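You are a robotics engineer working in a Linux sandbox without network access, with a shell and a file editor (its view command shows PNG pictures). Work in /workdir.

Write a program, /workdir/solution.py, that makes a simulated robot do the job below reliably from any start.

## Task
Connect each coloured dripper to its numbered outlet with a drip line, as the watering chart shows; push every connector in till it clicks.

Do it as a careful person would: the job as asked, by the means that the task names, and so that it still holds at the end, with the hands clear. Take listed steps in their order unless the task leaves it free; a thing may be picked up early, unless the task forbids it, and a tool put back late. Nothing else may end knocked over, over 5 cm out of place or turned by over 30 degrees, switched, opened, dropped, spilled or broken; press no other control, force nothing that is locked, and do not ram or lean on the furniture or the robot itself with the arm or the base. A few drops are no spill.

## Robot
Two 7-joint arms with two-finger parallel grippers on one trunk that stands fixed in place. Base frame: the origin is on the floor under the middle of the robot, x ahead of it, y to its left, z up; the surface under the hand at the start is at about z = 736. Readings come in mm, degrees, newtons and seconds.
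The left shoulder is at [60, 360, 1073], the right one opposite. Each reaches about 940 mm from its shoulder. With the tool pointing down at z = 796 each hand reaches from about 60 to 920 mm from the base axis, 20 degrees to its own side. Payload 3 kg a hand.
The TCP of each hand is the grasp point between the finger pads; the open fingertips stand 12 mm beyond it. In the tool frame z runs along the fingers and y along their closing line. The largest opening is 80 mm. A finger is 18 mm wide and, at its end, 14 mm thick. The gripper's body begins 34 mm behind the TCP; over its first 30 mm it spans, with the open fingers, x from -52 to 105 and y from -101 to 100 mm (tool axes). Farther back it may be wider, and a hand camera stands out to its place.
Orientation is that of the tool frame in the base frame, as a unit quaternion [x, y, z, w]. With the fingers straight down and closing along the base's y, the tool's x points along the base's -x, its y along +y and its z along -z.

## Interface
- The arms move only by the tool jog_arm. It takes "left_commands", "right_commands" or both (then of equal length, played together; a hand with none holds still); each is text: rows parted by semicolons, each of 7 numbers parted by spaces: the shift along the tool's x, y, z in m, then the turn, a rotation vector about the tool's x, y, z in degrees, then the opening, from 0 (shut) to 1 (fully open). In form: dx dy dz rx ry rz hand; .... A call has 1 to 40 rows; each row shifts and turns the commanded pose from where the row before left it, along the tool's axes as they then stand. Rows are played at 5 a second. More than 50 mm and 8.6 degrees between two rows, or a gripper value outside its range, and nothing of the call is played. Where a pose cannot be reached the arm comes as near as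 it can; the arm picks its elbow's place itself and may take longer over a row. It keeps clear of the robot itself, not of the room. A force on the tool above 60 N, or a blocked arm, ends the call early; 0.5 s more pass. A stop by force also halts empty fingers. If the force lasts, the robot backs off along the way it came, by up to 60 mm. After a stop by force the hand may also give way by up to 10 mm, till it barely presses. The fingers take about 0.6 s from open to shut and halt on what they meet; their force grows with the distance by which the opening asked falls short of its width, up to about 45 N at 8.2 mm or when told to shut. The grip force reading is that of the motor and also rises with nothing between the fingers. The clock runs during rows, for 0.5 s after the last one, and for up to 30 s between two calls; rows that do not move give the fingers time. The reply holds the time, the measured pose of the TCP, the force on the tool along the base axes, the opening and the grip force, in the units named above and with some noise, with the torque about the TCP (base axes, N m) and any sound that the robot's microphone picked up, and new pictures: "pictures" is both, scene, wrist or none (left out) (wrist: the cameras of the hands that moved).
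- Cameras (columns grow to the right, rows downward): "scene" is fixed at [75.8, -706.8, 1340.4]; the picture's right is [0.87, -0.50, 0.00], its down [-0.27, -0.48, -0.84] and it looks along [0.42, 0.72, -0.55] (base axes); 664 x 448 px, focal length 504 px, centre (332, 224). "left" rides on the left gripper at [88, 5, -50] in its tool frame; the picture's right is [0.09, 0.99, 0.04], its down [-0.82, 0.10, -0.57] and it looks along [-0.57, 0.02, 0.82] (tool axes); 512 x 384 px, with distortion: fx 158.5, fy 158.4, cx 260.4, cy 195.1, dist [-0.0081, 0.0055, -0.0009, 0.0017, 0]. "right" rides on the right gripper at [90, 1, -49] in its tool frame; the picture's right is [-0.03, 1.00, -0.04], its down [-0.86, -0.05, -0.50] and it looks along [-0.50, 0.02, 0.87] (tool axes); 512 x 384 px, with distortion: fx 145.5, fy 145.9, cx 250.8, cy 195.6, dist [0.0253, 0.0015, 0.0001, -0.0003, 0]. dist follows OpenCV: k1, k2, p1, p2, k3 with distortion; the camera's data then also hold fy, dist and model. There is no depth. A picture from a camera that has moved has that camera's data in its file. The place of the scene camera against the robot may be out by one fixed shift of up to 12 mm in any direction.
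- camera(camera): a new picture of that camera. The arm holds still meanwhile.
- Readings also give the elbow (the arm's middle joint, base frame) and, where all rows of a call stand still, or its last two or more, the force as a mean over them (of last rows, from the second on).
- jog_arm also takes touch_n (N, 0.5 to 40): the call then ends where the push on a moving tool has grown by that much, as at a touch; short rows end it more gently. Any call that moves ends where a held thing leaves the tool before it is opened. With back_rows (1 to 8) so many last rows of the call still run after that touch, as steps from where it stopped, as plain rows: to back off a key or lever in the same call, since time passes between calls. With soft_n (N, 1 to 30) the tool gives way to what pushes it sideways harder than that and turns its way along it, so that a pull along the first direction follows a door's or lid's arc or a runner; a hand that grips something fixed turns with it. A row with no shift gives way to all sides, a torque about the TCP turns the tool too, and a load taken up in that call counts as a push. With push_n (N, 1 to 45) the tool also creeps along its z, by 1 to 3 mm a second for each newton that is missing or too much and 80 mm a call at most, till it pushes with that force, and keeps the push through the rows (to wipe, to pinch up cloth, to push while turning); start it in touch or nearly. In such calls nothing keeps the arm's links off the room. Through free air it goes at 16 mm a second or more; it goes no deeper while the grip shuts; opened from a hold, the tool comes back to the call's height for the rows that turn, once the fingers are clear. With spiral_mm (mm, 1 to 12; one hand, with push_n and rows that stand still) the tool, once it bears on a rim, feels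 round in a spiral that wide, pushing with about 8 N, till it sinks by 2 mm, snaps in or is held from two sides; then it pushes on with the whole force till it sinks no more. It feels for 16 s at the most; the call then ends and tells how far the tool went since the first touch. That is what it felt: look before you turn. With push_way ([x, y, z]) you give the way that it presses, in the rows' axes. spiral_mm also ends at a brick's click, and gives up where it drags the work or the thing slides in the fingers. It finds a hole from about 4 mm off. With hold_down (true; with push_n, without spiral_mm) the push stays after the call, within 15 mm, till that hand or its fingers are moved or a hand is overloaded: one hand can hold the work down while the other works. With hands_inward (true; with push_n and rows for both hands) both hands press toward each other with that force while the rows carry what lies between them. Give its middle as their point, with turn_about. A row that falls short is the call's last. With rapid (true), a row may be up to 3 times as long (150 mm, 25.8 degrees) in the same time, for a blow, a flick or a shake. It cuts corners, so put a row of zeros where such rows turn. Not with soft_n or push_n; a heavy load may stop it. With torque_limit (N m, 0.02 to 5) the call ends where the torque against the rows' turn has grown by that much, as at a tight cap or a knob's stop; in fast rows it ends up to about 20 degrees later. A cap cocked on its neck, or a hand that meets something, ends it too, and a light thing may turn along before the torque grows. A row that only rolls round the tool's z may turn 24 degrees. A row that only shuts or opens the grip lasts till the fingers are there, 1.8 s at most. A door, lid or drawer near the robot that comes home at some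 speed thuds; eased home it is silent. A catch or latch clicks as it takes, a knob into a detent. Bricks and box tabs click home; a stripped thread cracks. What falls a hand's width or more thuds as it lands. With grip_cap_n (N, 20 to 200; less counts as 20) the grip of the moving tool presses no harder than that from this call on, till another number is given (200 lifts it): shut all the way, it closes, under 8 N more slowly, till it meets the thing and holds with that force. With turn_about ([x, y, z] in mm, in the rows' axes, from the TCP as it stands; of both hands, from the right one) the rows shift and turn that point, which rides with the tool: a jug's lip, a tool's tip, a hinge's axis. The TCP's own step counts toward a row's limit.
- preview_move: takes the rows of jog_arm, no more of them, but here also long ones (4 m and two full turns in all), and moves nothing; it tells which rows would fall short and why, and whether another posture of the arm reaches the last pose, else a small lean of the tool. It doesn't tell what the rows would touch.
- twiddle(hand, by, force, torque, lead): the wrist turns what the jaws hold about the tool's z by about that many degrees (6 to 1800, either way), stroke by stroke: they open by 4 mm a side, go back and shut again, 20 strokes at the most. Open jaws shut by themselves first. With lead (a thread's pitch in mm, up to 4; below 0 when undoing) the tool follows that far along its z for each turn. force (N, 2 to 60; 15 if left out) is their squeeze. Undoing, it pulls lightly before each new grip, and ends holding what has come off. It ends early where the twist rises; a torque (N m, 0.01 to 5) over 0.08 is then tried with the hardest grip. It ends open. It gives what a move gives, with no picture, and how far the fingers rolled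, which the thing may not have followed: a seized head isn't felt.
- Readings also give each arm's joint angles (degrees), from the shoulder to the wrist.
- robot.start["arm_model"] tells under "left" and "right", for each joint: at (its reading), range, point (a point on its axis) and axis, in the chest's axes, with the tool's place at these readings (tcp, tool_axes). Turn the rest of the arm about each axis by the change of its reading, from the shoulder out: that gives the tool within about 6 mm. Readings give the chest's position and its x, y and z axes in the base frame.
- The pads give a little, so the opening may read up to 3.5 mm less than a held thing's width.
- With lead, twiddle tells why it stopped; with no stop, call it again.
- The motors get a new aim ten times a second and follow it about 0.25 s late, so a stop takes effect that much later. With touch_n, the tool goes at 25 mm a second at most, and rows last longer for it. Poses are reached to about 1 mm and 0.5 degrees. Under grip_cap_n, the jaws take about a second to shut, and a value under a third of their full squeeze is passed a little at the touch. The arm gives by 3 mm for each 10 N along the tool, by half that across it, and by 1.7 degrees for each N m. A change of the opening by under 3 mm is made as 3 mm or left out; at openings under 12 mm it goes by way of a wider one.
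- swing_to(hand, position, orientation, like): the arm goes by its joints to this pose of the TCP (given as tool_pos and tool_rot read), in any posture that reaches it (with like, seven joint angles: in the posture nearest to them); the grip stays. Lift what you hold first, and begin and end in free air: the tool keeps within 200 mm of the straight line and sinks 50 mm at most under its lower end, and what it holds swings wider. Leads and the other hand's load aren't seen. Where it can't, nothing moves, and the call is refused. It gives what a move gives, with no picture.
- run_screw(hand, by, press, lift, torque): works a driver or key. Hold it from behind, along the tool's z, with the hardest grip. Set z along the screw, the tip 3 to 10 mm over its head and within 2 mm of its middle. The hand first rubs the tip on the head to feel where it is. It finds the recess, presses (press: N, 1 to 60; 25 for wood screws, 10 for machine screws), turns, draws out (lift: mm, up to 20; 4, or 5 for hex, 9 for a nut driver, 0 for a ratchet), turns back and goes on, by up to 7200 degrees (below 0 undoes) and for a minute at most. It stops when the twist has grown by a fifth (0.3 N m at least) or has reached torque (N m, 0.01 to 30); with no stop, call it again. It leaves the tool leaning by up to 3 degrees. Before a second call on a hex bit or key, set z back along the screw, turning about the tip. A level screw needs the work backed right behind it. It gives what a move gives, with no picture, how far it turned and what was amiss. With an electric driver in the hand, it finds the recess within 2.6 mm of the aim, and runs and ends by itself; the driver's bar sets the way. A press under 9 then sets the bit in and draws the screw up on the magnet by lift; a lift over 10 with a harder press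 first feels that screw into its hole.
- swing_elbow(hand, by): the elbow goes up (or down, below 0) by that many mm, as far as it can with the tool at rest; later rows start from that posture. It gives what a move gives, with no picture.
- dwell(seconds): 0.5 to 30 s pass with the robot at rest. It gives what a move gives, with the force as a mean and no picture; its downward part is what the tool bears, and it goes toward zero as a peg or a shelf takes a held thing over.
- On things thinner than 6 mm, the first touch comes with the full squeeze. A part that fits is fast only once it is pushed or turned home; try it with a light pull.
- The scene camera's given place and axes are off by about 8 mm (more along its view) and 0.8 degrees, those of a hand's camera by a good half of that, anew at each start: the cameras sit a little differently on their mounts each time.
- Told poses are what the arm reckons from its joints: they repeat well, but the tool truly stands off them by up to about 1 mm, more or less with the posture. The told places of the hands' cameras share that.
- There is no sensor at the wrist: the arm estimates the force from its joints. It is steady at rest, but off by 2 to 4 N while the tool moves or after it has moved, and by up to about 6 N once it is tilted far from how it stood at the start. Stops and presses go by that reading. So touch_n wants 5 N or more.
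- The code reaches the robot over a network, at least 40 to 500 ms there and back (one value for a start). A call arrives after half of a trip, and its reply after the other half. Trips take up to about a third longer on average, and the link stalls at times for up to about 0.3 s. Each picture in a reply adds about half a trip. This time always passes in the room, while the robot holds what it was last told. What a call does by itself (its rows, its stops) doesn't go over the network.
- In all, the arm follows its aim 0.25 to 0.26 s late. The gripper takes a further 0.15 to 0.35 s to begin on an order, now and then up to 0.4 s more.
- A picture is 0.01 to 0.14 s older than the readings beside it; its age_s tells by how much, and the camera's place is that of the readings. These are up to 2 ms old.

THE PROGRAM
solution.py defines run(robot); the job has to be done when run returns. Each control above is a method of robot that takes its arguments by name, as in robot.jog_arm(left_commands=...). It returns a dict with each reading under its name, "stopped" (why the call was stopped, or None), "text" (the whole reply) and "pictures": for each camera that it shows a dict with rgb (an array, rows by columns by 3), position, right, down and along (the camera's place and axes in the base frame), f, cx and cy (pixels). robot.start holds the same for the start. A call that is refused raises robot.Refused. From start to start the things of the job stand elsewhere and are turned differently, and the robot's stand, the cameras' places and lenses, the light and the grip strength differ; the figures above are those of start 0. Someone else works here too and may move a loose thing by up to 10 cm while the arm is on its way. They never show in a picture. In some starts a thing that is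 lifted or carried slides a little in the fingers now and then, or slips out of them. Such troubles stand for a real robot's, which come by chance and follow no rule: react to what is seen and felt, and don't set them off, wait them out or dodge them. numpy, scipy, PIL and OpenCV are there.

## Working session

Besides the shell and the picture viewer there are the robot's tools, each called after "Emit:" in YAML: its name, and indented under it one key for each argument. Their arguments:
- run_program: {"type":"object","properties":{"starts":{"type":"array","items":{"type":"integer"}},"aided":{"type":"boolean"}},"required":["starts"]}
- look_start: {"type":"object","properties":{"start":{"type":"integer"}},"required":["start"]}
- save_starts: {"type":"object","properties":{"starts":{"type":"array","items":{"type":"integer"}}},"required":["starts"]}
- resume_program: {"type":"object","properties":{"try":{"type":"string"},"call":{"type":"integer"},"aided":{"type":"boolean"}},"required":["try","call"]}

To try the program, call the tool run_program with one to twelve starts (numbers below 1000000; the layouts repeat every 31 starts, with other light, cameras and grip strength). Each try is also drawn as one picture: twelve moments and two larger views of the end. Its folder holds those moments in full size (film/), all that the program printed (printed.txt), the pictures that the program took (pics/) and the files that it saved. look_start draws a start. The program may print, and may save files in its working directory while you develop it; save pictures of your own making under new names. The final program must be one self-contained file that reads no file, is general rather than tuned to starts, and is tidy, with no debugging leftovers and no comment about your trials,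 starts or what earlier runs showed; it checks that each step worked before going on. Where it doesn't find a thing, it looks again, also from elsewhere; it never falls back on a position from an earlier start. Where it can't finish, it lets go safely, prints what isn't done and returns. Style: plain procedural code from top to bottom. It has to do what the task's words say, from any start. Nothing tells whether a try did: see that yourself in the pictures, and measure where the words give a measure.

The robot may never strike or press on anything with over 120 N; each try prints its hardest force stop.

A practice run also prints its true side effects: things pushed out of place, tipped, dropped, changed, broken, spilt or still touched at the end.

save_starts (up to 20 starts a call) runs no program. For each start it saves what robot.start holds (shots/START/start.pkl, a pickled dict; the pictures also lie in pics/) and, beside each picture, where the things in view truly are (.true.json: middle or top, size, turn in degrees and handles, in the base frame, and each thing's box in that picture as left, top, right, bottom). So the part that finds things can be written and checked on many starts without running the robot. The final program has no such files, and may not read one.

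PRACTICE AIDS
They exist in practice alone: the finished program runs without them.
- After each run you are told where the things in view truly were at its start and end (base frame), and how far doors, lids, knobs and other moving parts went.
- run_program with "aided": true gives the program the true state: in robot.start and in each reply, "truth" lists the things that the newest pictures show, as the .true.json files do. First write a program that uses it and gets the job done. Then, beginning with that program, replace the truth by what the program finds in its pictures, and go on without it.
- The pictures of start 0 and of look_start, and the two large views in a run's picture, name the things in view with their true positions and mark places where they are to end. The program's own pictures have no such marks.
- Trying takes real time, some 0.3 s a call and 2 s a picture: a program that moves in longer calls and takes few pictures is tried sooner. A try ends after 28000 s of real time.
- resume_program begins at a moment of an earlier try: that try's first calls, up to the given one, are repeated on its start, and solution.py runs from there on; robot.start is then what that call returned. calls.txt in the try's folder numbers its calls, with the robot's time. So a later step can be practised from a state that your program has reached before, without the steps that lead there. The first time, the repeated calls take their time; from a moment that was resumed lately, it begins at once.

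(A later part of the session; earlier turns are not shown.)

```bash
cd /workdir && cat src/e_room.py src/f_take.py
```

```text
# ---------------------------------------------------------------- room for the hand

# The hand behind its fingers, as boxes in the tool's axes: body, body, side box, camera, wrist.
HAND = (((-21, 21), (-102, 102), (-56, -33)), ((-32, 32), (-102, 102), (-110, -48)),
        ((-53, -30), (-22, 22), (-85, -46)), ((60, 115), (-30, 30), (-110, -42)),
        ((-68, 68), (-68, 68), (-200, -112)))
HAND_POINTS = np.concatenate([grid(*(np.linspace(a, b, (b - a) // 11 + 2) for a, b in box)).reshape(-1, 3)
                              for box in HAND])
CARRY_HEIGHT = 80.0
LANE = -125.0                   # hands travel along the row at this distance from it
WRIST_ROOM = 320.0              # an arm is cramped when its wrist comes nearer to its shoulder
TRUNK_ROOM = 210.0              # a wrist that is this far ahead of the shoulders clears the trunk


def obstacles(job):
    """Boxes round the manifold, the drippers with their stalks and pots, and plugged connectors."""
    boxes = [((0, 60), (job.ports[5][1] - 26, job.ports[1][1] + 26), (0, 76)),
             ((-400, 400), (job.limit["left"] + 60, 2000), (0, 2000))]
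    for colour in COLOURS:
        y = job.ports[colour][1]
        boxes += [((0, 30), (y - 15, y + 15), (0, 61)), ((14, 70), (y - 6, y + 6), (0, 98)),
                  ((48, 160), (y - 55, y + 55), (0, 205))]
    boxes += [((-40, 0), (job.ports[p][1] - 8, job.ports[p][1] + 8), (30, 48)) for p in job.plugged]
    return np.array(boxes, float).transpose(2, 0, 1)


def clearance(job, pose):
    """How near the hand, leaving out its fingers, comes to the fixtures in this pose."""
    low, high = obstacles(job)
    points = (pose[0] + HAND_POINTS @ pose[1].T)[:, None]
    return length(np.maximum(np.maximum(low - points, points - high), 0)).min()


def tip_drop(pitch):
    """How far the fingertips' lowest edge lies under the TCP."""
    return 12 * np.cos(np.radians(pitch)) + 8.5 * abs(np.sin(np.radians(pitch)))


def shoulder(job, hand):
    start = job.robot.start
    return (np.add(start["chest position"], start["arm_model"][hand]["point"][0]) - job.origin) @ job.axes


def roomy_pitch(job, hand, x, aside=0.0):
    """The largest pitch that keeps the wrist, which is that far aside, well ahead of the shoulder."""
    ahead = np.sqrt(max(WRIST_ROOM ** 2 - aside ** 2, TRUNK_ROOM ** 2))
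    return np.degrees(np.arcsin(np.clip((x - shoulder(job, hand)[0] - ahead) / 207, -0.45, 0.75)))


def leaning(yaw, lean):
    """Tool axes for that yaw, with the fingers then swung toward the ports."""
    return Rotation.from_euler("y", -lean, degrees=True).as_matrix() @ attitude(yaw)


def easy(job, hand, x, y, z=CARRY_HEIGHT, outward=35):
    """A pose that is easy on the arm; unless told, the hand points a little outward."""
    return np.array([x, y, z], float), leaning(outward * SIDE[hand], min(roomy_pitch(job, hand, x), 0))


def raise_elbow(job, hand):
    job.reading = job.robot.swing_elbow(hand=hand, by=400)


def withdraw(job, hand):
    """Lift an empty hand straight up, bring it back to the lane and ease the arm."""
    place, axes = aimed_pose(job, hand)
    z = max(place[2], 115)
    move(job, {hand: [(np.r_[place[:2], z], axes), (np.array([LANE, place[1], z]), axes)]})
    job.opening[hand] = WIDE
    move(job, {hand: [easy(job, hand, LANE + 25, place[1], z + 15, 0)]})
    raise_elbow(job, hand)


def unwind(job, hand):
    """High over the bench, swing a twisted arm back into the kind of posture that it began in."""
    place, axes = easy(job, hand, -110, 300 * SIDE[hand], 380, 0)
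    move(job, {hand: [(place, axes)]})
    try:
        job.reading = job.robot.swing_to(
            hand=hand, position=list(job.origin + job.axes @ place), like=job.robot.start[hand + "_joint angles"],
            orientation=list(Rotation.from_matrix(job.axes @ axes).as_quat()))
        job.aim[hand] = read_pose(job.reading, hand)
    except job.robot.Refused as refusal:
        print(f"The {hand} arm stays as it is: {refusal}")
    trace("unwound", hand, np.round(job.reading[hand + "_joint angles"]))


def park(job, hand):
    """Take an empty hand out of the other one's way."""
    rest = easy(job, hand, -90, job.limit[hand] - SIDE[hand] * 70, 190, 0)
    if length(tool_pose(job, hand)[0] - rest[0]) > 10:
        withdraw(job, hand)
        move(job, {hand: [rest]})
        raise_elbow(job, hand)
        trace("parked", hand, np.round(job.reading[hand + "_joint angles"]))
        if np.abs(job.reading[hand + "_joint angles"][2:5:2]).max() > 75:
            unwind(job, hand)
            move(job, {hand: [rest]})


def look_down(job, hand, places, height=180):
    """Views from straight above these places."""
    job.opening[hand] = WIDE
    pitch = -30 if height > 150 else -15
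    return [look_from(job, {hand: at(np.clip(x + 60, -150, -50), np.clip(y, *sorted(job.limit.values())),
                                     height, 0, pitch)})[0] for x, y in places]


def survey(job, hand, first, last):
    """The loose connectors on that stretch of the bench, and the views that show them."""
    ys = sorted((first, last), key=lambda y: abs(y - tool_pose(job, hand)[0][1]))
    ys = np.linspace(*ys, int(abs(last - first) / 135) + 2)
    views = look_down(job, hand, [(-135 + 20 * (-1) ** k, y) for k, y in enumerate(ys)])
    span = max(min(ys) - 110, job.limit["right"] - 45), min(max(ys) + 110, job.limit["left"] + 50)
    found = find_connectors(job, views, (-315, 90), span)
    trace("survey", hand, [np.r_[c.centre, c.yaw, c.match * 100].round().astype(int) for c in found])
    mark(job, "survey")
    return found, views


# ---------------------------------------------------------------- carrying a connector

def hold_as(job, hand, connector):
    place, axes = tool_pose(job, hand)
    job.held[hand] = (connector.centre - place) @ axes, connector.axis @ axes


def in_hand(job, hand, pose=None):
    """The held connector, with the tool where it is or in that pose."""
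    place, axes = pose or tool_pose(job, hand)
    return new_connector(place + axes @ job.held[hand][0], axes @ job.held[hand][1])


def tail_of(connector):
    return connector.centre + CONNECTOR[0][0] * connector.axis


def give_up(job, hand, why):
    """This hand's hold is of no more use: what it has will be laid down."""
    job.held[hand] = None
    raise Mishap(why)


def check_holds(job):
    for hand in HANDS:
        if job.held[hand]:
            job.last_seen[hand] = in_hand(job, hand).centre
            if not 12.5 < job.reading[hand + "_opening"] < 16.8:
                trace("  opening", hand, job.reading[hand + "_opening"])
                give_up(job, hand, f"the {hand} hand has no proper hold of its connector")


def carry(job, ways, touch=13):
    """Move with a connector in hand, feeling for a snag."""
    for goals in zip(*ways.values()):
        for _ in range(3):
            arrived = move(job, {hand: [goal] for hand, goal in zip(ways, goals)}, step=15, turn=6, touch_n=touch)
            check_holds(job)
            if arrived:
                break
            trace("  carry halted", [(tool_pose(job, h)[0], g[0], force(job, h)) for h, g in zip(ways, goals)])
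            if "out of reach" in job.reading["text"]:
                for hand in HANDS:
                    raise_elbow(job, hand)
        else:
            give_up(job, min(ways), "a hand could not bring its connector where it should go")


def lower_and_release(job, hand, pose):
    """Go over that pose on the bench, down into it, and let go."""
    for goal, step in ((shifted(pose, 40 * UP), 15), (pose, 4)):
        for touch in (8, 14, 20):
            if move(job, {hand: [goal]}, step=step, touch_n=touch) or tool_pose(job, hand)[0][2] < pose[0][2] + 18:
                break
            goal[0][:2] = pose[0][:2] = tool_pose(job, hand)[0][:2]
    job.held[hand] = None
    job.last_seen[hand] = tool_pose(job, hand)[0]
    set_fingers(job, hand, max(AJAR, job.reading[hand + "_opening"] + 8))


def lay_down(job, hand):
    """Put whatever the hand has on the bench, away from the ports, and get clear."""
    job.held[hand] = None
    x, y, z = tool_pose(job, hand)[0]
    if job.opening[hand] == 0 and job.reading[hand + "_opening"] > 2 and z > 30:
        y = np.clip(y + SIDE[hand] * max(z - 140, 0), *sorted(job.limit.values()))
        lower_and_release(job, hand, easy(job, hand, np.clip(x, -170, LANE - 15), y, 22))
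    elif job.opening[hand] < AJAR:
        set_fingers(job, hand, max(AJAR, job.reading[hand + "_opening"] + 8))
    park(job, hand)


# ---------------------------------------------------------------- taking a connector

GRIP_PITCHES = (15, 23)         # the hand leans back from the connector, to clear the stalks
GRIP_DEPTHS = (7.5, 10.0)       # of the axis under the TCP: on a bare bench, and among lines
GRIP_BACK = 4.5                 # the fingers take the body behind its middle
AJAR = 24.0


def grip_pose(connector, pitch, depth=GRIP_DEPTHS[0]):
    axes = attitude(connector.yaw, pitch + np.clip(connector.tilt, -25, 10))
    return connector.centre - GRIP_BACK * connector.axis + depth * UP, axes


def footprint(connector):
    """Where the two fingers come down on either side of a connector."""
    along, across = np.meshgrid(np.arange(-12, 9, 2.0), np.r_[-27:-10:2, 11:28:2])
    return (connector.centre + along[..., None] * direction(connector.yaw)
            + across[..., None] * direction(connector.yaw + 90))


def grip_pitch(job, hand, connector, others):
    """The pitch with which this hand can take the connector as it lies, or None."""
    for other in others:
        offset = footprint(connector) - other.centre
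        beside = offset - np.clip(offset @ other.axis, -9, 9)[..., None] * other.axis
        if other is not connector and other.centre[2] > connector.centre[2] - 10:
            if length(beside[..., :2]).min() < RADIUS:
                return None
    if not -165 < SIDE[hand] * connector.yaw < 135:
        return None
    for pitch in GRIP_PITCHES:
        if all(clearance(job, shifted(grip_pose(connector, pitch), rise * UP)) > 3 for rise in (0, 45, 95)):
            return pitch
    return None


def rake(job, hand, connector, views):
    """Hook the line just behind its connector with shut fingers and draw it away from the ports."""
    def pose_at(x, y, rise=1.2):
        pitch = min(np.interp(x, (-100, -30), (5, 25)), roomy_pitch(job, hand, x + 30))
        return at(x, y, tip_drop(pitch) + rise, 0, pitch)

    line = line_behind(views, connector)
    plugs = np.array([1e4] + [job.ports[port][1] for port in job.plugged])
    choices = []
    for k in range(3, len(line) - 1):
        y = line[k, 1]
        behind = line[np.abs(line[:, 1] - y) < 15, 0].max() + 7
        x = behind + 8
        while clearance(job, pose_at(x, y)) < 2.5 or (x > -15 and y > job.row_end["right"] - 45):
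            x -= 2
        on_body = abs(y - connector.centre[1]) < 28
        worth = min(x - behind, 4) - 0.2 * k - 30 * on_body - 30 * (np.abs(plugs - y).min() < 42)
        choices.append((worth, x, y, x - behind))
    _, x, y, room = max(choices)
    end = min(LANE, x - 45) if room > -3 else x - 35
    trace("rake", hand, connector.centre, connector.yaw, "at", x, y, "room", room)
    job.opening[hand] = 0
    if not move(job, {hand: [shifted(pose_at(x, y), [-35, 0, 100]), pose_at(x, y, 55)]}):
        withdraw(job, hand)
        raise Mishap("a line is out of reach")
    if move(job, {hand: [pose_at(x, y, 11)]}, step=5, touch_n=8):
        move(job, {hand: [pose_at(x, y)]}, step=1.5, touch_n=6)
    rise = tool_pose(job, hand)[0][2] - pose_at(x, y, 0)[0][2]
    trace("  down", rise, force(job, hand))
    if rise < 18:
        way = [pose_at(x - 12, y, max(rise - 0.5, 1.2))] + [pose_at(s, y) for s in np.linspace(x - 20, end, 4)]
        move(job, {hand: way}, step=5, touch_n=18)
    move(job, {hand: [shifted(tool_pose(job, hand), [3, 0, 25])]}, step=15)
    withdraw(job, hand)


def look_closely(job, hand, connector, views):
    """The same connector as these views show it, and all that lie around it."""
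    x, y, _ = connector.centre
    around = find_connectors(job, views, (x - 60, x + 60), (y - 60, y + 60))
    near = [c for c in around if length(c.centre - connector.centre) < 12 and c.axis @ connector.axis > 0.8]
    mark(job, "close")
    if not near:
        trace("  lost sight", connector.centre, [np.r_[c.centre, c.yaw, c.match * 100] for c in around])
        raise Mishap("a connector is no longer where it was seen")
    return min(near, key=lambda c: length(c.centre - connector.centre)), around


def grasp(job, hand, connector, pitch):
    """Look at a connector from close by, take it and lift it; tell how crowded it lay."""
    x, y, _ = connector.centre
    views = look_down(job, hand, [(x, y - 35 * SIDE[hand]), (x, y + 35 * SIDE[hand])], 115)
    connector, _ = look_closely(job, hand, connector, views)
    place, axes = grip_pose(connector, pitch)
    way = [(np.array([min(place[0], LANE + 15), place[1], 115]), axes), (np.r_[place[:2], 115], axes),
           (place + 45 * UP, axes)]
    if not move(job, {hand: way}, look=True):
        raise Mishap("a connector is out of reach")
    connector, around = look_closely(job, hand, connector, views + [snap(job, hand)])
    pitch = grip_pitch(job, hand, connector, around)
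    if pitch is None:
        raise Mishap("there is no room for the fingers")
    crowded = crowding(job, views, connector)
    depth = GRIP_DEPTHS[min(crowded, 1)]
    pose = grip_pose(connector, pitch, depth)
    trace("grasp", hand, np.r_[connector.centre, connector.yaw, connector.tilt, connector.match * 100],
          "crowded", crowded, "pitch", pitch, true_offset(job, connector))
    job.opening[hand] = AJAR
    move(job, {hand: [shifted(pose, 30 * UP)]}, step=3)
    if move(job, {hand: [shifted(pose, 12 * UP)]}, step=5, touch_n=7):
        move(job, {hand: [pose]}, step=2.5, touch_n=6)
    short = tool_pose(job, hand)[0] - pose[0]
    trace("  down", short, force(job, hand), np.round(job.reading[hand + "_joint angles"]))
    if depth + short[2] > 11.7 or length(short[:2]) > 3.5:
        raise Mishap("the fingers did not get down beside the connector")
    if job.reading["stopped"]:
        move(job, {hand: [shifted(tool_pose(job, hand), 0.7 * UP)]})
    set_fingers(job, hand, 0)
    hold_as(job, hand, connector)
    trace("  shut", job.reading[hand + "_opening"], job.reading[hand + "_gripper_force"])
    check_holds(job)
    lift = [(np.r_[pose[0][:2], CARRY_HEIGHT - 20], pose[1])]
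    if pose[0][0] > LANE + 20:
        lift = [shifted(lift[0], 20 * UP), (np.array([LANE + 15, y, CARRY_HEIGHT]), pose[1])]
    carry(job, {hand: lift})
    return crowded


def trouble_with(job, views, connector, pitch):
    """A measure of the extra work that it takes to get this connector."""
    x, y, _ = connector.centre
    if pitch:
        return (0, 60, 220)[crowding(job, views, connector)]
    lines, orange, _ = clutter(job, views, grid(np.arange(-260, 0), y + np.arange(-60, 61), 4))
    swept = (lines | orange)[100:max(int(x) + 245, 101), 60]
    return 120 + 130 * ndimage.label(swept)[1]


def take(job, hand, stretch, worth, anchor=None):
    """Take the loose connector of the greatest worth on that stretch; give the views of the stretch.

    One that lies too near the ports is raked free first. One that lies against another
    line is first set down on a bare spot, within the line's reach of the anchor.
    """
    def cost(points):
        strain = 0 if anchor is None else np.maximum(length(points - anchor) - LINE_LENGTH + 10, 0)
        return length(points - connector.centre - 60 * connector.axis) / 10 + strain

    moved_to, shifts = None, 0
    for _ in range(7):
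        found, views = survey(job, hand, *stretch)
        ranked = []
        for connector in found:
            failures = sum(length(connector.centre - place) < 15 for place in job.failed_at)
            pitch = grip_pitch(job, hand, connector, found) if failures < 2 else None
            if worth(connector) is not None and failures < 3 and (pitch or connector.centre[0] > -200):
                again = moved_to is not None and length((connector.centre - moved_to) * [0.4, 1, 0]) < 25
                score = worth(connector) - trouble_with(job, views, connector, pitch) - 150 * failures + 200 * again
                ranked.append((score, pitch, connector))
        trace("  ranked", [(int(s), p, int(c.centre[1])) for s, p, c in ranked])
        if not ranked:
            return None
        _, pitch, connector = max(ranked, key=lambda entry: entry[0])
        job.failed_at.append(connector.centre)
        if not pitch:
            rake(job, hand, connector, views)
            moved_to = np.array([LANE, connector.centre[1], 0])
        elif grasp(job, hand, connector, pitch) == 2 and shifts < 2:
            moved_to, shifts = clear_spot(job, views, cost), shifts + 1
            lower_and_release(job, hand, shifted(tool_pose(job, hand), moved_to + UP - in_hand(job, hand).centre))
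            withdraw(job, hand)
        else:
            job.failed_at.pop()
            carry(job, {hand: [easy(job, hand, LANE, connector.centre[1])]})
            raise_elbow(job, hand)
            return views
    return None
```

```bash
cd /workdir && cat src/g_plug.py src/h_line.py src/zz_debug.py
```

```text
# ---------------------------------------------------------------- plugging in

def presenting(job, hand, centre):
    """The pose that has the held connector at that place, pointing straight at the ports."""
    offset, axis = job.held[hand]
    axes = attitude(0, np.degrees(np.arctan2(axis[2], -axis[0])))
    axes = Rotation.from_euler("z", -np.arctan2(*(axes @ axis)[1::-1])).as_matrix() @ axes
    return centre - axes @ offset, axes


def look_in_hand(job, hand):
    """See how the connector sits in the fingers now; the hand must point at the ports."""
    expected = in_hand(job, hand)
    patch = patch_around(job, [snap(job, hand)], expected.centre, masked=False)
    connector = fit_near(patch, expected, np.array([0.8, 1, 2, 2, 4]))
    trace("in hand", hand, connector.centre - expected.centre, connector.yaw - expected.yaw,
          connector.tilt - expected.tilt, connector.match, job.reading[hand + "_opening"], true_offset(job, connector))
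    mark(job, "inhand")
    if connector.match < 0.5:
        give_up(job, hand, "a connector does not sit well in the fingers")
    hold_as(job, hand, connector)


def push_in(job, hand):
    """Feel for the hole, push, and pull lightly; tell whether the connector holds."""
    play(job, {hand: [np.zeros(6)] * 10}, push_n=45, spiral_mm=4, push_way=list(tool_pose(job, hand)[1][0]))
    depth = in_hand(job, hand).centre
    pushed = force(job, hand)
    move(job, {hand: [shifted(tool_pose(job, hand), -7 * AHEAD)]}, step=0.8, touch_n=5 + max(-pushed[0], 0))
    trace("pushed", depth, pushed, "pulled", in_hand(job, hand).centre - depth, force(job, hand), bool(job.reading["stopped"]))
    return bool(job.reading["stopped"])


def seen_in(job, hand, port):
    """The connector in this port as it looks from above, or None."""
    home = seated(job, port)
    patch = patch_around(job, look_down(job, hand, [(0, home.centre[1])], 115), home.centre)
    connector = fit_near(patch, home, np.array([6, 0.7, 0.4, 1, 1]))
    trace("seen in", port, connector.centre - home.centre, connector.match, true_offset(job, connector))
    mark(job, "seated")
    return connector if connector.match > 0.5 and connector.centre[0] > -23 else None


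def let_go(job, hand):
    set_fingers(job, hand, AJAR)
    pose = tool_pose(job, hand)
    move(job, {hand: [shifted(pose, [-3, 0, 30]), shifted(pose, [-35, 0, 70])]}, step=15)


def press_home(job, hand, port, x):
    """Take a connector that stands out of its port by its tail, and push on the back of its body."""
    pose = at(x - 27, job.ports[port][1], job.ports[port][2] + 7, 0, GRIP_PITCHES[0])
    job.opening[hand] = AJAR - 4
    move(job, {hand: [shifted(pose, [-10, 0, 40])]}, step=10)
    if move(job, {hand: [pose]}, step=5, touch_n=7):
        set_fingers(job, hand, 0)
        move(job, {hand: [shifted(pose, (8 - x) * AHEAD)]}, step=0.9, touch_n=40)
    trace("pressed", tool_pose(job, hand)[0] - pose[0], force(job, hand), job.reading[hand + "_opening"])
    let_go(job, hand)


def make_sure(job, hand, port, clicks=-1):
    """See that a connector is home, else press it again; clicks is the count before it was pushed."""
    job.plugged.discard(port)
    for presses in range(3):
        connector = seen_in(job, hand, port)
        if not connector:
            raise Mishap(f"the connector did not stay in port {port}")
        home = connector.centre[0] > seated(job, port).centre[0] - 2.5 and (job.clicks > clicks or presses > 0)
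        if home or presses == 2:
            job.plugged.add(port)
            job.home[port] = home
            return
        press_home(job, hand, port, connector.centre[0])


def plug_in(job, hand, port):
    hole, clicks = job.ports[port], job.clicks
    carry(job, {hand: [presenting(job, hand, hole + [-45, 0, 35])]})
    for _ in range(3):
        look_in_hand(job, hand)
        home = presenting(job, hand, seated(job, port).centre)
        if clearance(job, home) < 1.5 or home[1][0, 2] > 0.5 or home[0][0] + 12 * home[1][0, 2] > -7:
            trace("  no room", clearance(job, home), home[1][0, 2], home[0][0] + 12 * home[1][0, 2])
            give_up(job, hand, "a connector has slid too far in the fingers")
        ready = presenting(job, hand, hole - 28 * AHEAD)
        carry(job, {hand: [shifted(ready, [-4, 0, 18]), ready]}, touch=9)
        if push_in(job, hand):
            job.held[hand] = None
            let_go(job, hand)
            return make_sure(job, hand, port, clicks)
        carry(job, {hand: [shifted(tool_pose(job, hand), -14 * AHEAD)]}, touch=25)
    give_up(job, hand, f"the connector did not go into port {port}")


# ---------------------------------------------------------------- one line

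LINE_LENGTH = 495.0             # between the tails of its two connectors
HANG_HEIGHT = 590.0             # of the held tail, when the line hangs clear of everything
DROOP = 40.0                    # how far a held line runs on before it hangs straight down
LAYING = ((0, 90, 250, 495), (530, 480, 350, 130))      # held tail: way from the other end, height


def holding_up(job, hand, x, y, z, outward=0.0):
    """A pose with the held tail at that height, from which the line hangs down over (x, y)."""
    aside = length((np.array([x, y, z + 150]) - shoulder(job, hand))[1:])
    axes = leaning(outward * SIDE[hand], min(roomy_pitch(job, hand, x + 40, aside), z / 8))
    connector = in_hand(job, hand, (np.zeros(3), axes))
    droop = 2 * DROOP * np.sin(np.radians(45 - connector.tilt / 2)) * direction(connector.yaw)
    return np.array([x, y, z]) + droop - tail_of(connector), axes


def lift_clear(job, hand):
    """Lift the held line from among the others, keeping it drawn, till it hangs free."""
    y = tail_of(in_hand(job, hand))[1]
    bounds = [y - 300 * SIDE[hand], shoulder(job, hand)[1] - 420 * SIDE[hand]]
    bounds += [job.ports[port][1] + 60 * SIDE[hand] for port in job.plugged]
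    top = np.clip(max(bounds, key=lambda bound: bound * SIDE[hand]), -350, 350)
    for share, z in ((0, 250), (0.5, 420), (1, HANG_HEIGHT)):
        carry(job, {hand: [holding_up(job, hand, LANE - 15, y + share * (top - y), z)]})
        raise_elbow(job, hand)


def lay_out(job, hand, spot):
    """Lower the hanging end onto that spot, and lay the line out toward the hand's own side."""
    x, y = spot[0], spot[1] - 60 * SIDE[hand]
    carry(job, {hand: [holding_up(job, hand, x, y, HANG_HEIGHT)]})
    span = min(LAYING[0][-1], abs(job.limit[hand] - y) + 20 - 40 * SIDE[hand])
    way = [holding_up(job, hand, min(x + aside / 12, LANE + 25), y + aside * SIDE[hand],
                      np.interp(aside, *LAYING), aside / 12) for aside in np.linspace(0, span, 9)]
    for part in (way[:3], way[3:6], way[6:]):
        raise_elbow(job, hand)
        if not move(job, {hand: part}, step=10, turn=4):
            check_holds(job)
            carry(job, {hand: part[-1:]})
    raise_elbow(job, hand)
    trace("laid", hand, np.round(job.reading[hand + "_joint angles"]))
    check_holds(job)


def tail_pose(job, hand, anchor, distance):
    """An easy pose on the hand's own side of the anchor, with the held tail that far from it."""
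    pose = easy(job, hand, LANE, 0, CARRY_HEIGHT + 25)
    offset = tail_of(in_hand(job, hand, pose)) - anchor
    along = np.sqrt(max(distance ** 2 - offset[0] ** 2 - offset[2] ** 2, 0))
    return shifted(pose, [0, SIDE[hand] * along - offset[1], 0])


def tug(job, hand, anchor):
    """Draw the line straight, away from the anchor; tell whether it came taut at its full length."""
    carry(job, {hand: [tail_pose(job, hand, anchor, LINE_LENGTH - 25)]})
    move(job, {hand: [tail_pose(job, hand, anchor, LINE_LENGTH + 30)]}, step=1.7, touch_n=6)
    taut = bool(job.reading["stopped"])
    trace("tug", hand, taut, length(tail_of(in_hand(job, hand)) - anchor), [force(job, h) for h in HANDS])
    check_holds(job)
    move(job, {hand: [tail_pose(job, hand, anchor, LINE_LENGTH - 25)]}, step=15)
    return taut


def take_first_end(job, ports):
    """Take any loose line by one end, above all one that the next connection would cover."""
    def worth(connector):
        inward = SIDE[hand] * (job.ports[ports[hand]][1] - connector.centre[1])
        return 200 * (inward > -70) + 0.25 * inward - 400 * (SIDE[hand] * connector.axis[1] < -0.3)

    for hand, stretch in (("right", (job.row_end["right"] - 120, 20)), ("left", (job.limit["left"] - 40, 40)),
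                          ("right", (job.limit["right"] + 40, -100))):
        views = take(job, hand, stretch, worth)
        if views:
            return views
        park(job, hand)
    raise Mishap("no loose line can be taken")


def take_other_end(job, holder, views):
    """Lift the held line out, lay its other end on a bare spot, take that and prove it by a tug."""
    def cost(points):
        to_take, to_hold = ((points - shoulder(job, h))[..., :2] for h in (hand, holder))
        beyond = [length(to_take) - 690, length(to_hold) - 640, np.abs(to_hold[..., 1]) - 430]
        return np.maximum(beyond, 0).sum(0) + SIDE[holder] * points[..., 1] / 50

    def worth(connector):
        span = tail_of(connector) - anchor
        if length(span) < LINE_LENGTH + 20 and connector.axis @ unit(span) > -0.2:
            return -5 * length(connector.centre - spot)
        return None

    hand = OTHER[holder]
    if not views:
        middle = (shoulder(job, holder)[1] + shoulder(job, hand)[1]) / 2
        carry(job, {holder: [easy(job, holder, LANE, min(middle + 450 * SIDE[holder], job.limit["left"] - 30))]})
        _, views = survey(job, hand, middle - 70 * SIDE[holder], middle + 130 * SIDE[holder])
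        park(job, hand)
    spot = clear_spot(job, views, cost)
    lift_clear(job, holder)
    lay_out(job, holder, spot)
    anchor = tail_of(in_hand(job, holder))
    if not take(job, hand, (spot[1] - 55, spot[1] + 55), worth, anchor):
        raise Mishap("the other end of the line cannot be taken")
    if not tug(job, hand, anchor):
        give_up(job, hand, "the two hands had ends of different lines")


def take_free_end(job, hand, port):
    """Take the loose end of the line that is plugged into this port, and prove it by a tug."""
    def worth(connector):
        if length(tail_of(connector) - anchor) > LINE_LENGTH + 15:
            return None
        return 0 if job.last_seen[hand] is None else -3 * length(connector.centre - job.last_seen[hand])

    anchor = tail_of(seated(job, port))
    if not take(job, hand, (anchor[1] + SIDE[hand] * 200, anchor[1] + SIDE[hand] * 450), worth, anchor):
        raise Mishap(f"the loose end of the line in port {port} cannot be taken")
    if not tug(job, hand, anchor):
        lay_down(job, hand)
        job.failed_at += [job.last_seen[hand]] * 3
        job.last_seen[hand] = None
        raise Mishap("the end that was taken belongs to another line")


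def connect_once(job, ports):
    """Go on with one line from wherever it stands. ports gives the port for each hand."""
    todo = [hand for hand in HANDS if ports[hand] not in job.plugged]
    if len(todo) == 2:
        views = None if any(job.held.values()) else take_first_end(job, ports)
        take_other_end(job, "right" if job.held["right"] else "left", views)
        y = job.ports[ports["left"]][1]
        carry(job, {"left": [easy(job, "left", LANE, y, CARRY_HEIGHT + 25)],
                    "right": [easy(job, "right", LANE, y - LINE_LENGTH + 20, CARRY_HEIGHT + 25)]})
        carry(job, {"right": [easy(job, "right", LANE + 30, y - LINE_LENGTH + 70)]})
    elif not job.held[todo[0]]:
        take_free_end(job, todo[0], ports[OTHER[todo[0]]])
    for hand in todo:
        plug_in(job, hand, ports[hand])
        park(job, hand)


def connect(job, colour):
    """Join a dripper to its outlet, beginning afresh after each mishap."""
    pair = sorted((colour, job.chart[colour]), key=lambda port: -job.ports[port][1])
    job.last_seen, job.failed_at = dict.fromkeys(HANDS), []
    for attempts_left in reversed(range(ATTEMPTS)):
        if job.plugged.issuperset(pair):
            return
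        try:
            connect_once(job, dict(zip(HANDS, pair)))
        except Mishap as mishap:
            print(f"{colour}: {mishap}")
            trace("MISHAP", colour, mishap)
            for hand in HANDS:
                if not (job.held[hand] and attempts_left):
                    lay_down(job, hand)


def inspect(job):
    """Look at every port again, press home what stands out, and forget what has come out."""
    for hand in HANDS:
        own = [port for port in job.plugged if SIDE[hand] * (job.ports[port][1] - 20) > 0]
        for port in sorted(own, key=lambda p: -SIDE[hand] * job.ports[p][1]):
            try:
                make_sure(job, hand, port)
            except Mishap as mishap:
                print(mishap)
        park(job, hand)
    mark(job, "inspect")


ATTEMPTS = 6


def run(robot):
    job = SimpleNamespace(
        robot=robot, reading=dict(robot.start, pictures={}), origin=ROUGH_BENCH_HEIGHT * UP, axes=np.eye(3),
        aim={h: read_pose(robot.start, h) for h in HANDS}, opening=dict.fromkeys(HANDS, WIDE),
        mount={h: np.zeros(6) for h in HANDS}, gain={}, held=dict.fromkeys(HANDS), clicks=0,
        chart={}, plugged=set(), home={})
    try:
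        find_row(job)
        calibrate(job)
        find_ports(job)
        read_chart(job)
        mark(job, "ready")
        for hand in HANDS:
            park(job, hand)
        for colour in sorted(COLOURS, key=lambda c: -job.ports[c][1]):
            trace("=====", colour)
            connect(job, colour)
            mark(job, "line")
        inspect(job)
    except (Stuck, robot.Refused) as trouble:
        print("Cannot go on:", trouble)
    undone = [c for c in COLOURS if not all(p in job.plugged and job.home[p] for p in (c, job.chart.get(c)))]
    print("Not connected: " + ", ".join(undone) if undone else "All five drippers are connected.")


import pickle as _pickle, copy as _copy, time as _time, sys as _sys, traceback as _tb
_LOG=[]; _OUT=[]
def _fmt(a):
    if isinstance(a,(float,np.floating)): return f"{a:.2f}"
    if isinstance(a,np.ndarray): return np.array2string(a,precision=1,suppress_small=True,max_line_width=250)
    if isinstance(a,(list,tuple)): return '('+' '.join(_fmt(x) for x in a)+')'
    return str(a)
def trace(*a):
    t=[r['time'] for k,r in _LOG if k=='reply' and 'time' in r]
    s=f"#{sum(k=='reply' for k,r in _LOG)-1} t{t[-1] if t else 0} "+' '.join(_fmt(x) for x in a)
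    if _LOG: _OUT.append(s)
    else: print(s)
    if a[0]=='MISHAP' and sum('MISHAP' in l for l in _OUT)>=_MAXM: raise Stuck('debug: too many mishaps')
    if a[0]=='=====' and sum('=====' in l for l in _OUT)>_MAXL: raise Stuck('debug: enough lines')
_MAXM=5; _MAXL=99
def true_near(job,hand,spot):
    r=job.robot.camera(camera=hand)
    T=[(np.array(t['centre'])-job.origin)@job.axes for t in r.get('truth') or [] if t['name']=='line connector']
    return [t for t in T if t[2]>25 and t[0]<-30]
def true_offset(job,connector):
    T=[(np.array(t['centre'])-job.origin)@job.axes for t in job.reading.get('truth') or [] if t['name']=='line connector']
    T=[t-connector.centre for t in T if length(t-connector.centre)<25]
    return ('TRUE',min(T,key=length)) if T else ''
def mark(job,name):
    _LOG.append(('mark',(name,{k:_copy.deepcopy(v) for k,v in vars(job).items() if k not in ('robot','reading')})))
class _Spy:
    def __init__(s,robot): s._r=robot; s.start=robot.start; s.Refused=robot.Refused; s._keep(robot.start,'start',{})
    def _keep(s,r,name,kw):
        d=dict(r); d['call']=(name,kw); d['pictures']={c:dict(p,rgb=cv2.imencode('.png',np.asarray(p['rgb']))[1]) for c,p in (r.get('pictures') or {}).items()}
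        d['who']=[f.name for f in _tb.extract_stack()[-9:-2]]
        _LOG.append(('reply',d))
        odd=[l.replace('out of reach, approached as far as the arm can','OOR')[:100] for l in r['text'].split('\n') if not l.startswith(('left_','right_','chest','time','left joints','right joints','taken','stops so far','every row'))]
        if odd and name!='swing_elbow': trace('   ..',[w for w in d['who'] if w not in ('move','play')][-2:],odd)
    def __getattr__(s,name):
        def f(**kw):
            r=getattr(s._r,name)(**kw); s._keep(r,name,kw); return r
        return f
_run=run
def run(robot):
    t=_time.time(); c=_time.process_time()
    try: _run(_Spy(robot))
    finally:
        trace('real',_time.time()-t,'cpu',_time.process_time()-c,'pics',sum(len(r['pictures']) for k,r in _LOG if k=='reply'))
        _pickle.dump(_LOG,open('log.pkl','wb')); open('trace.txt','w').write('\n'.join(_OUT)+'\n')
```

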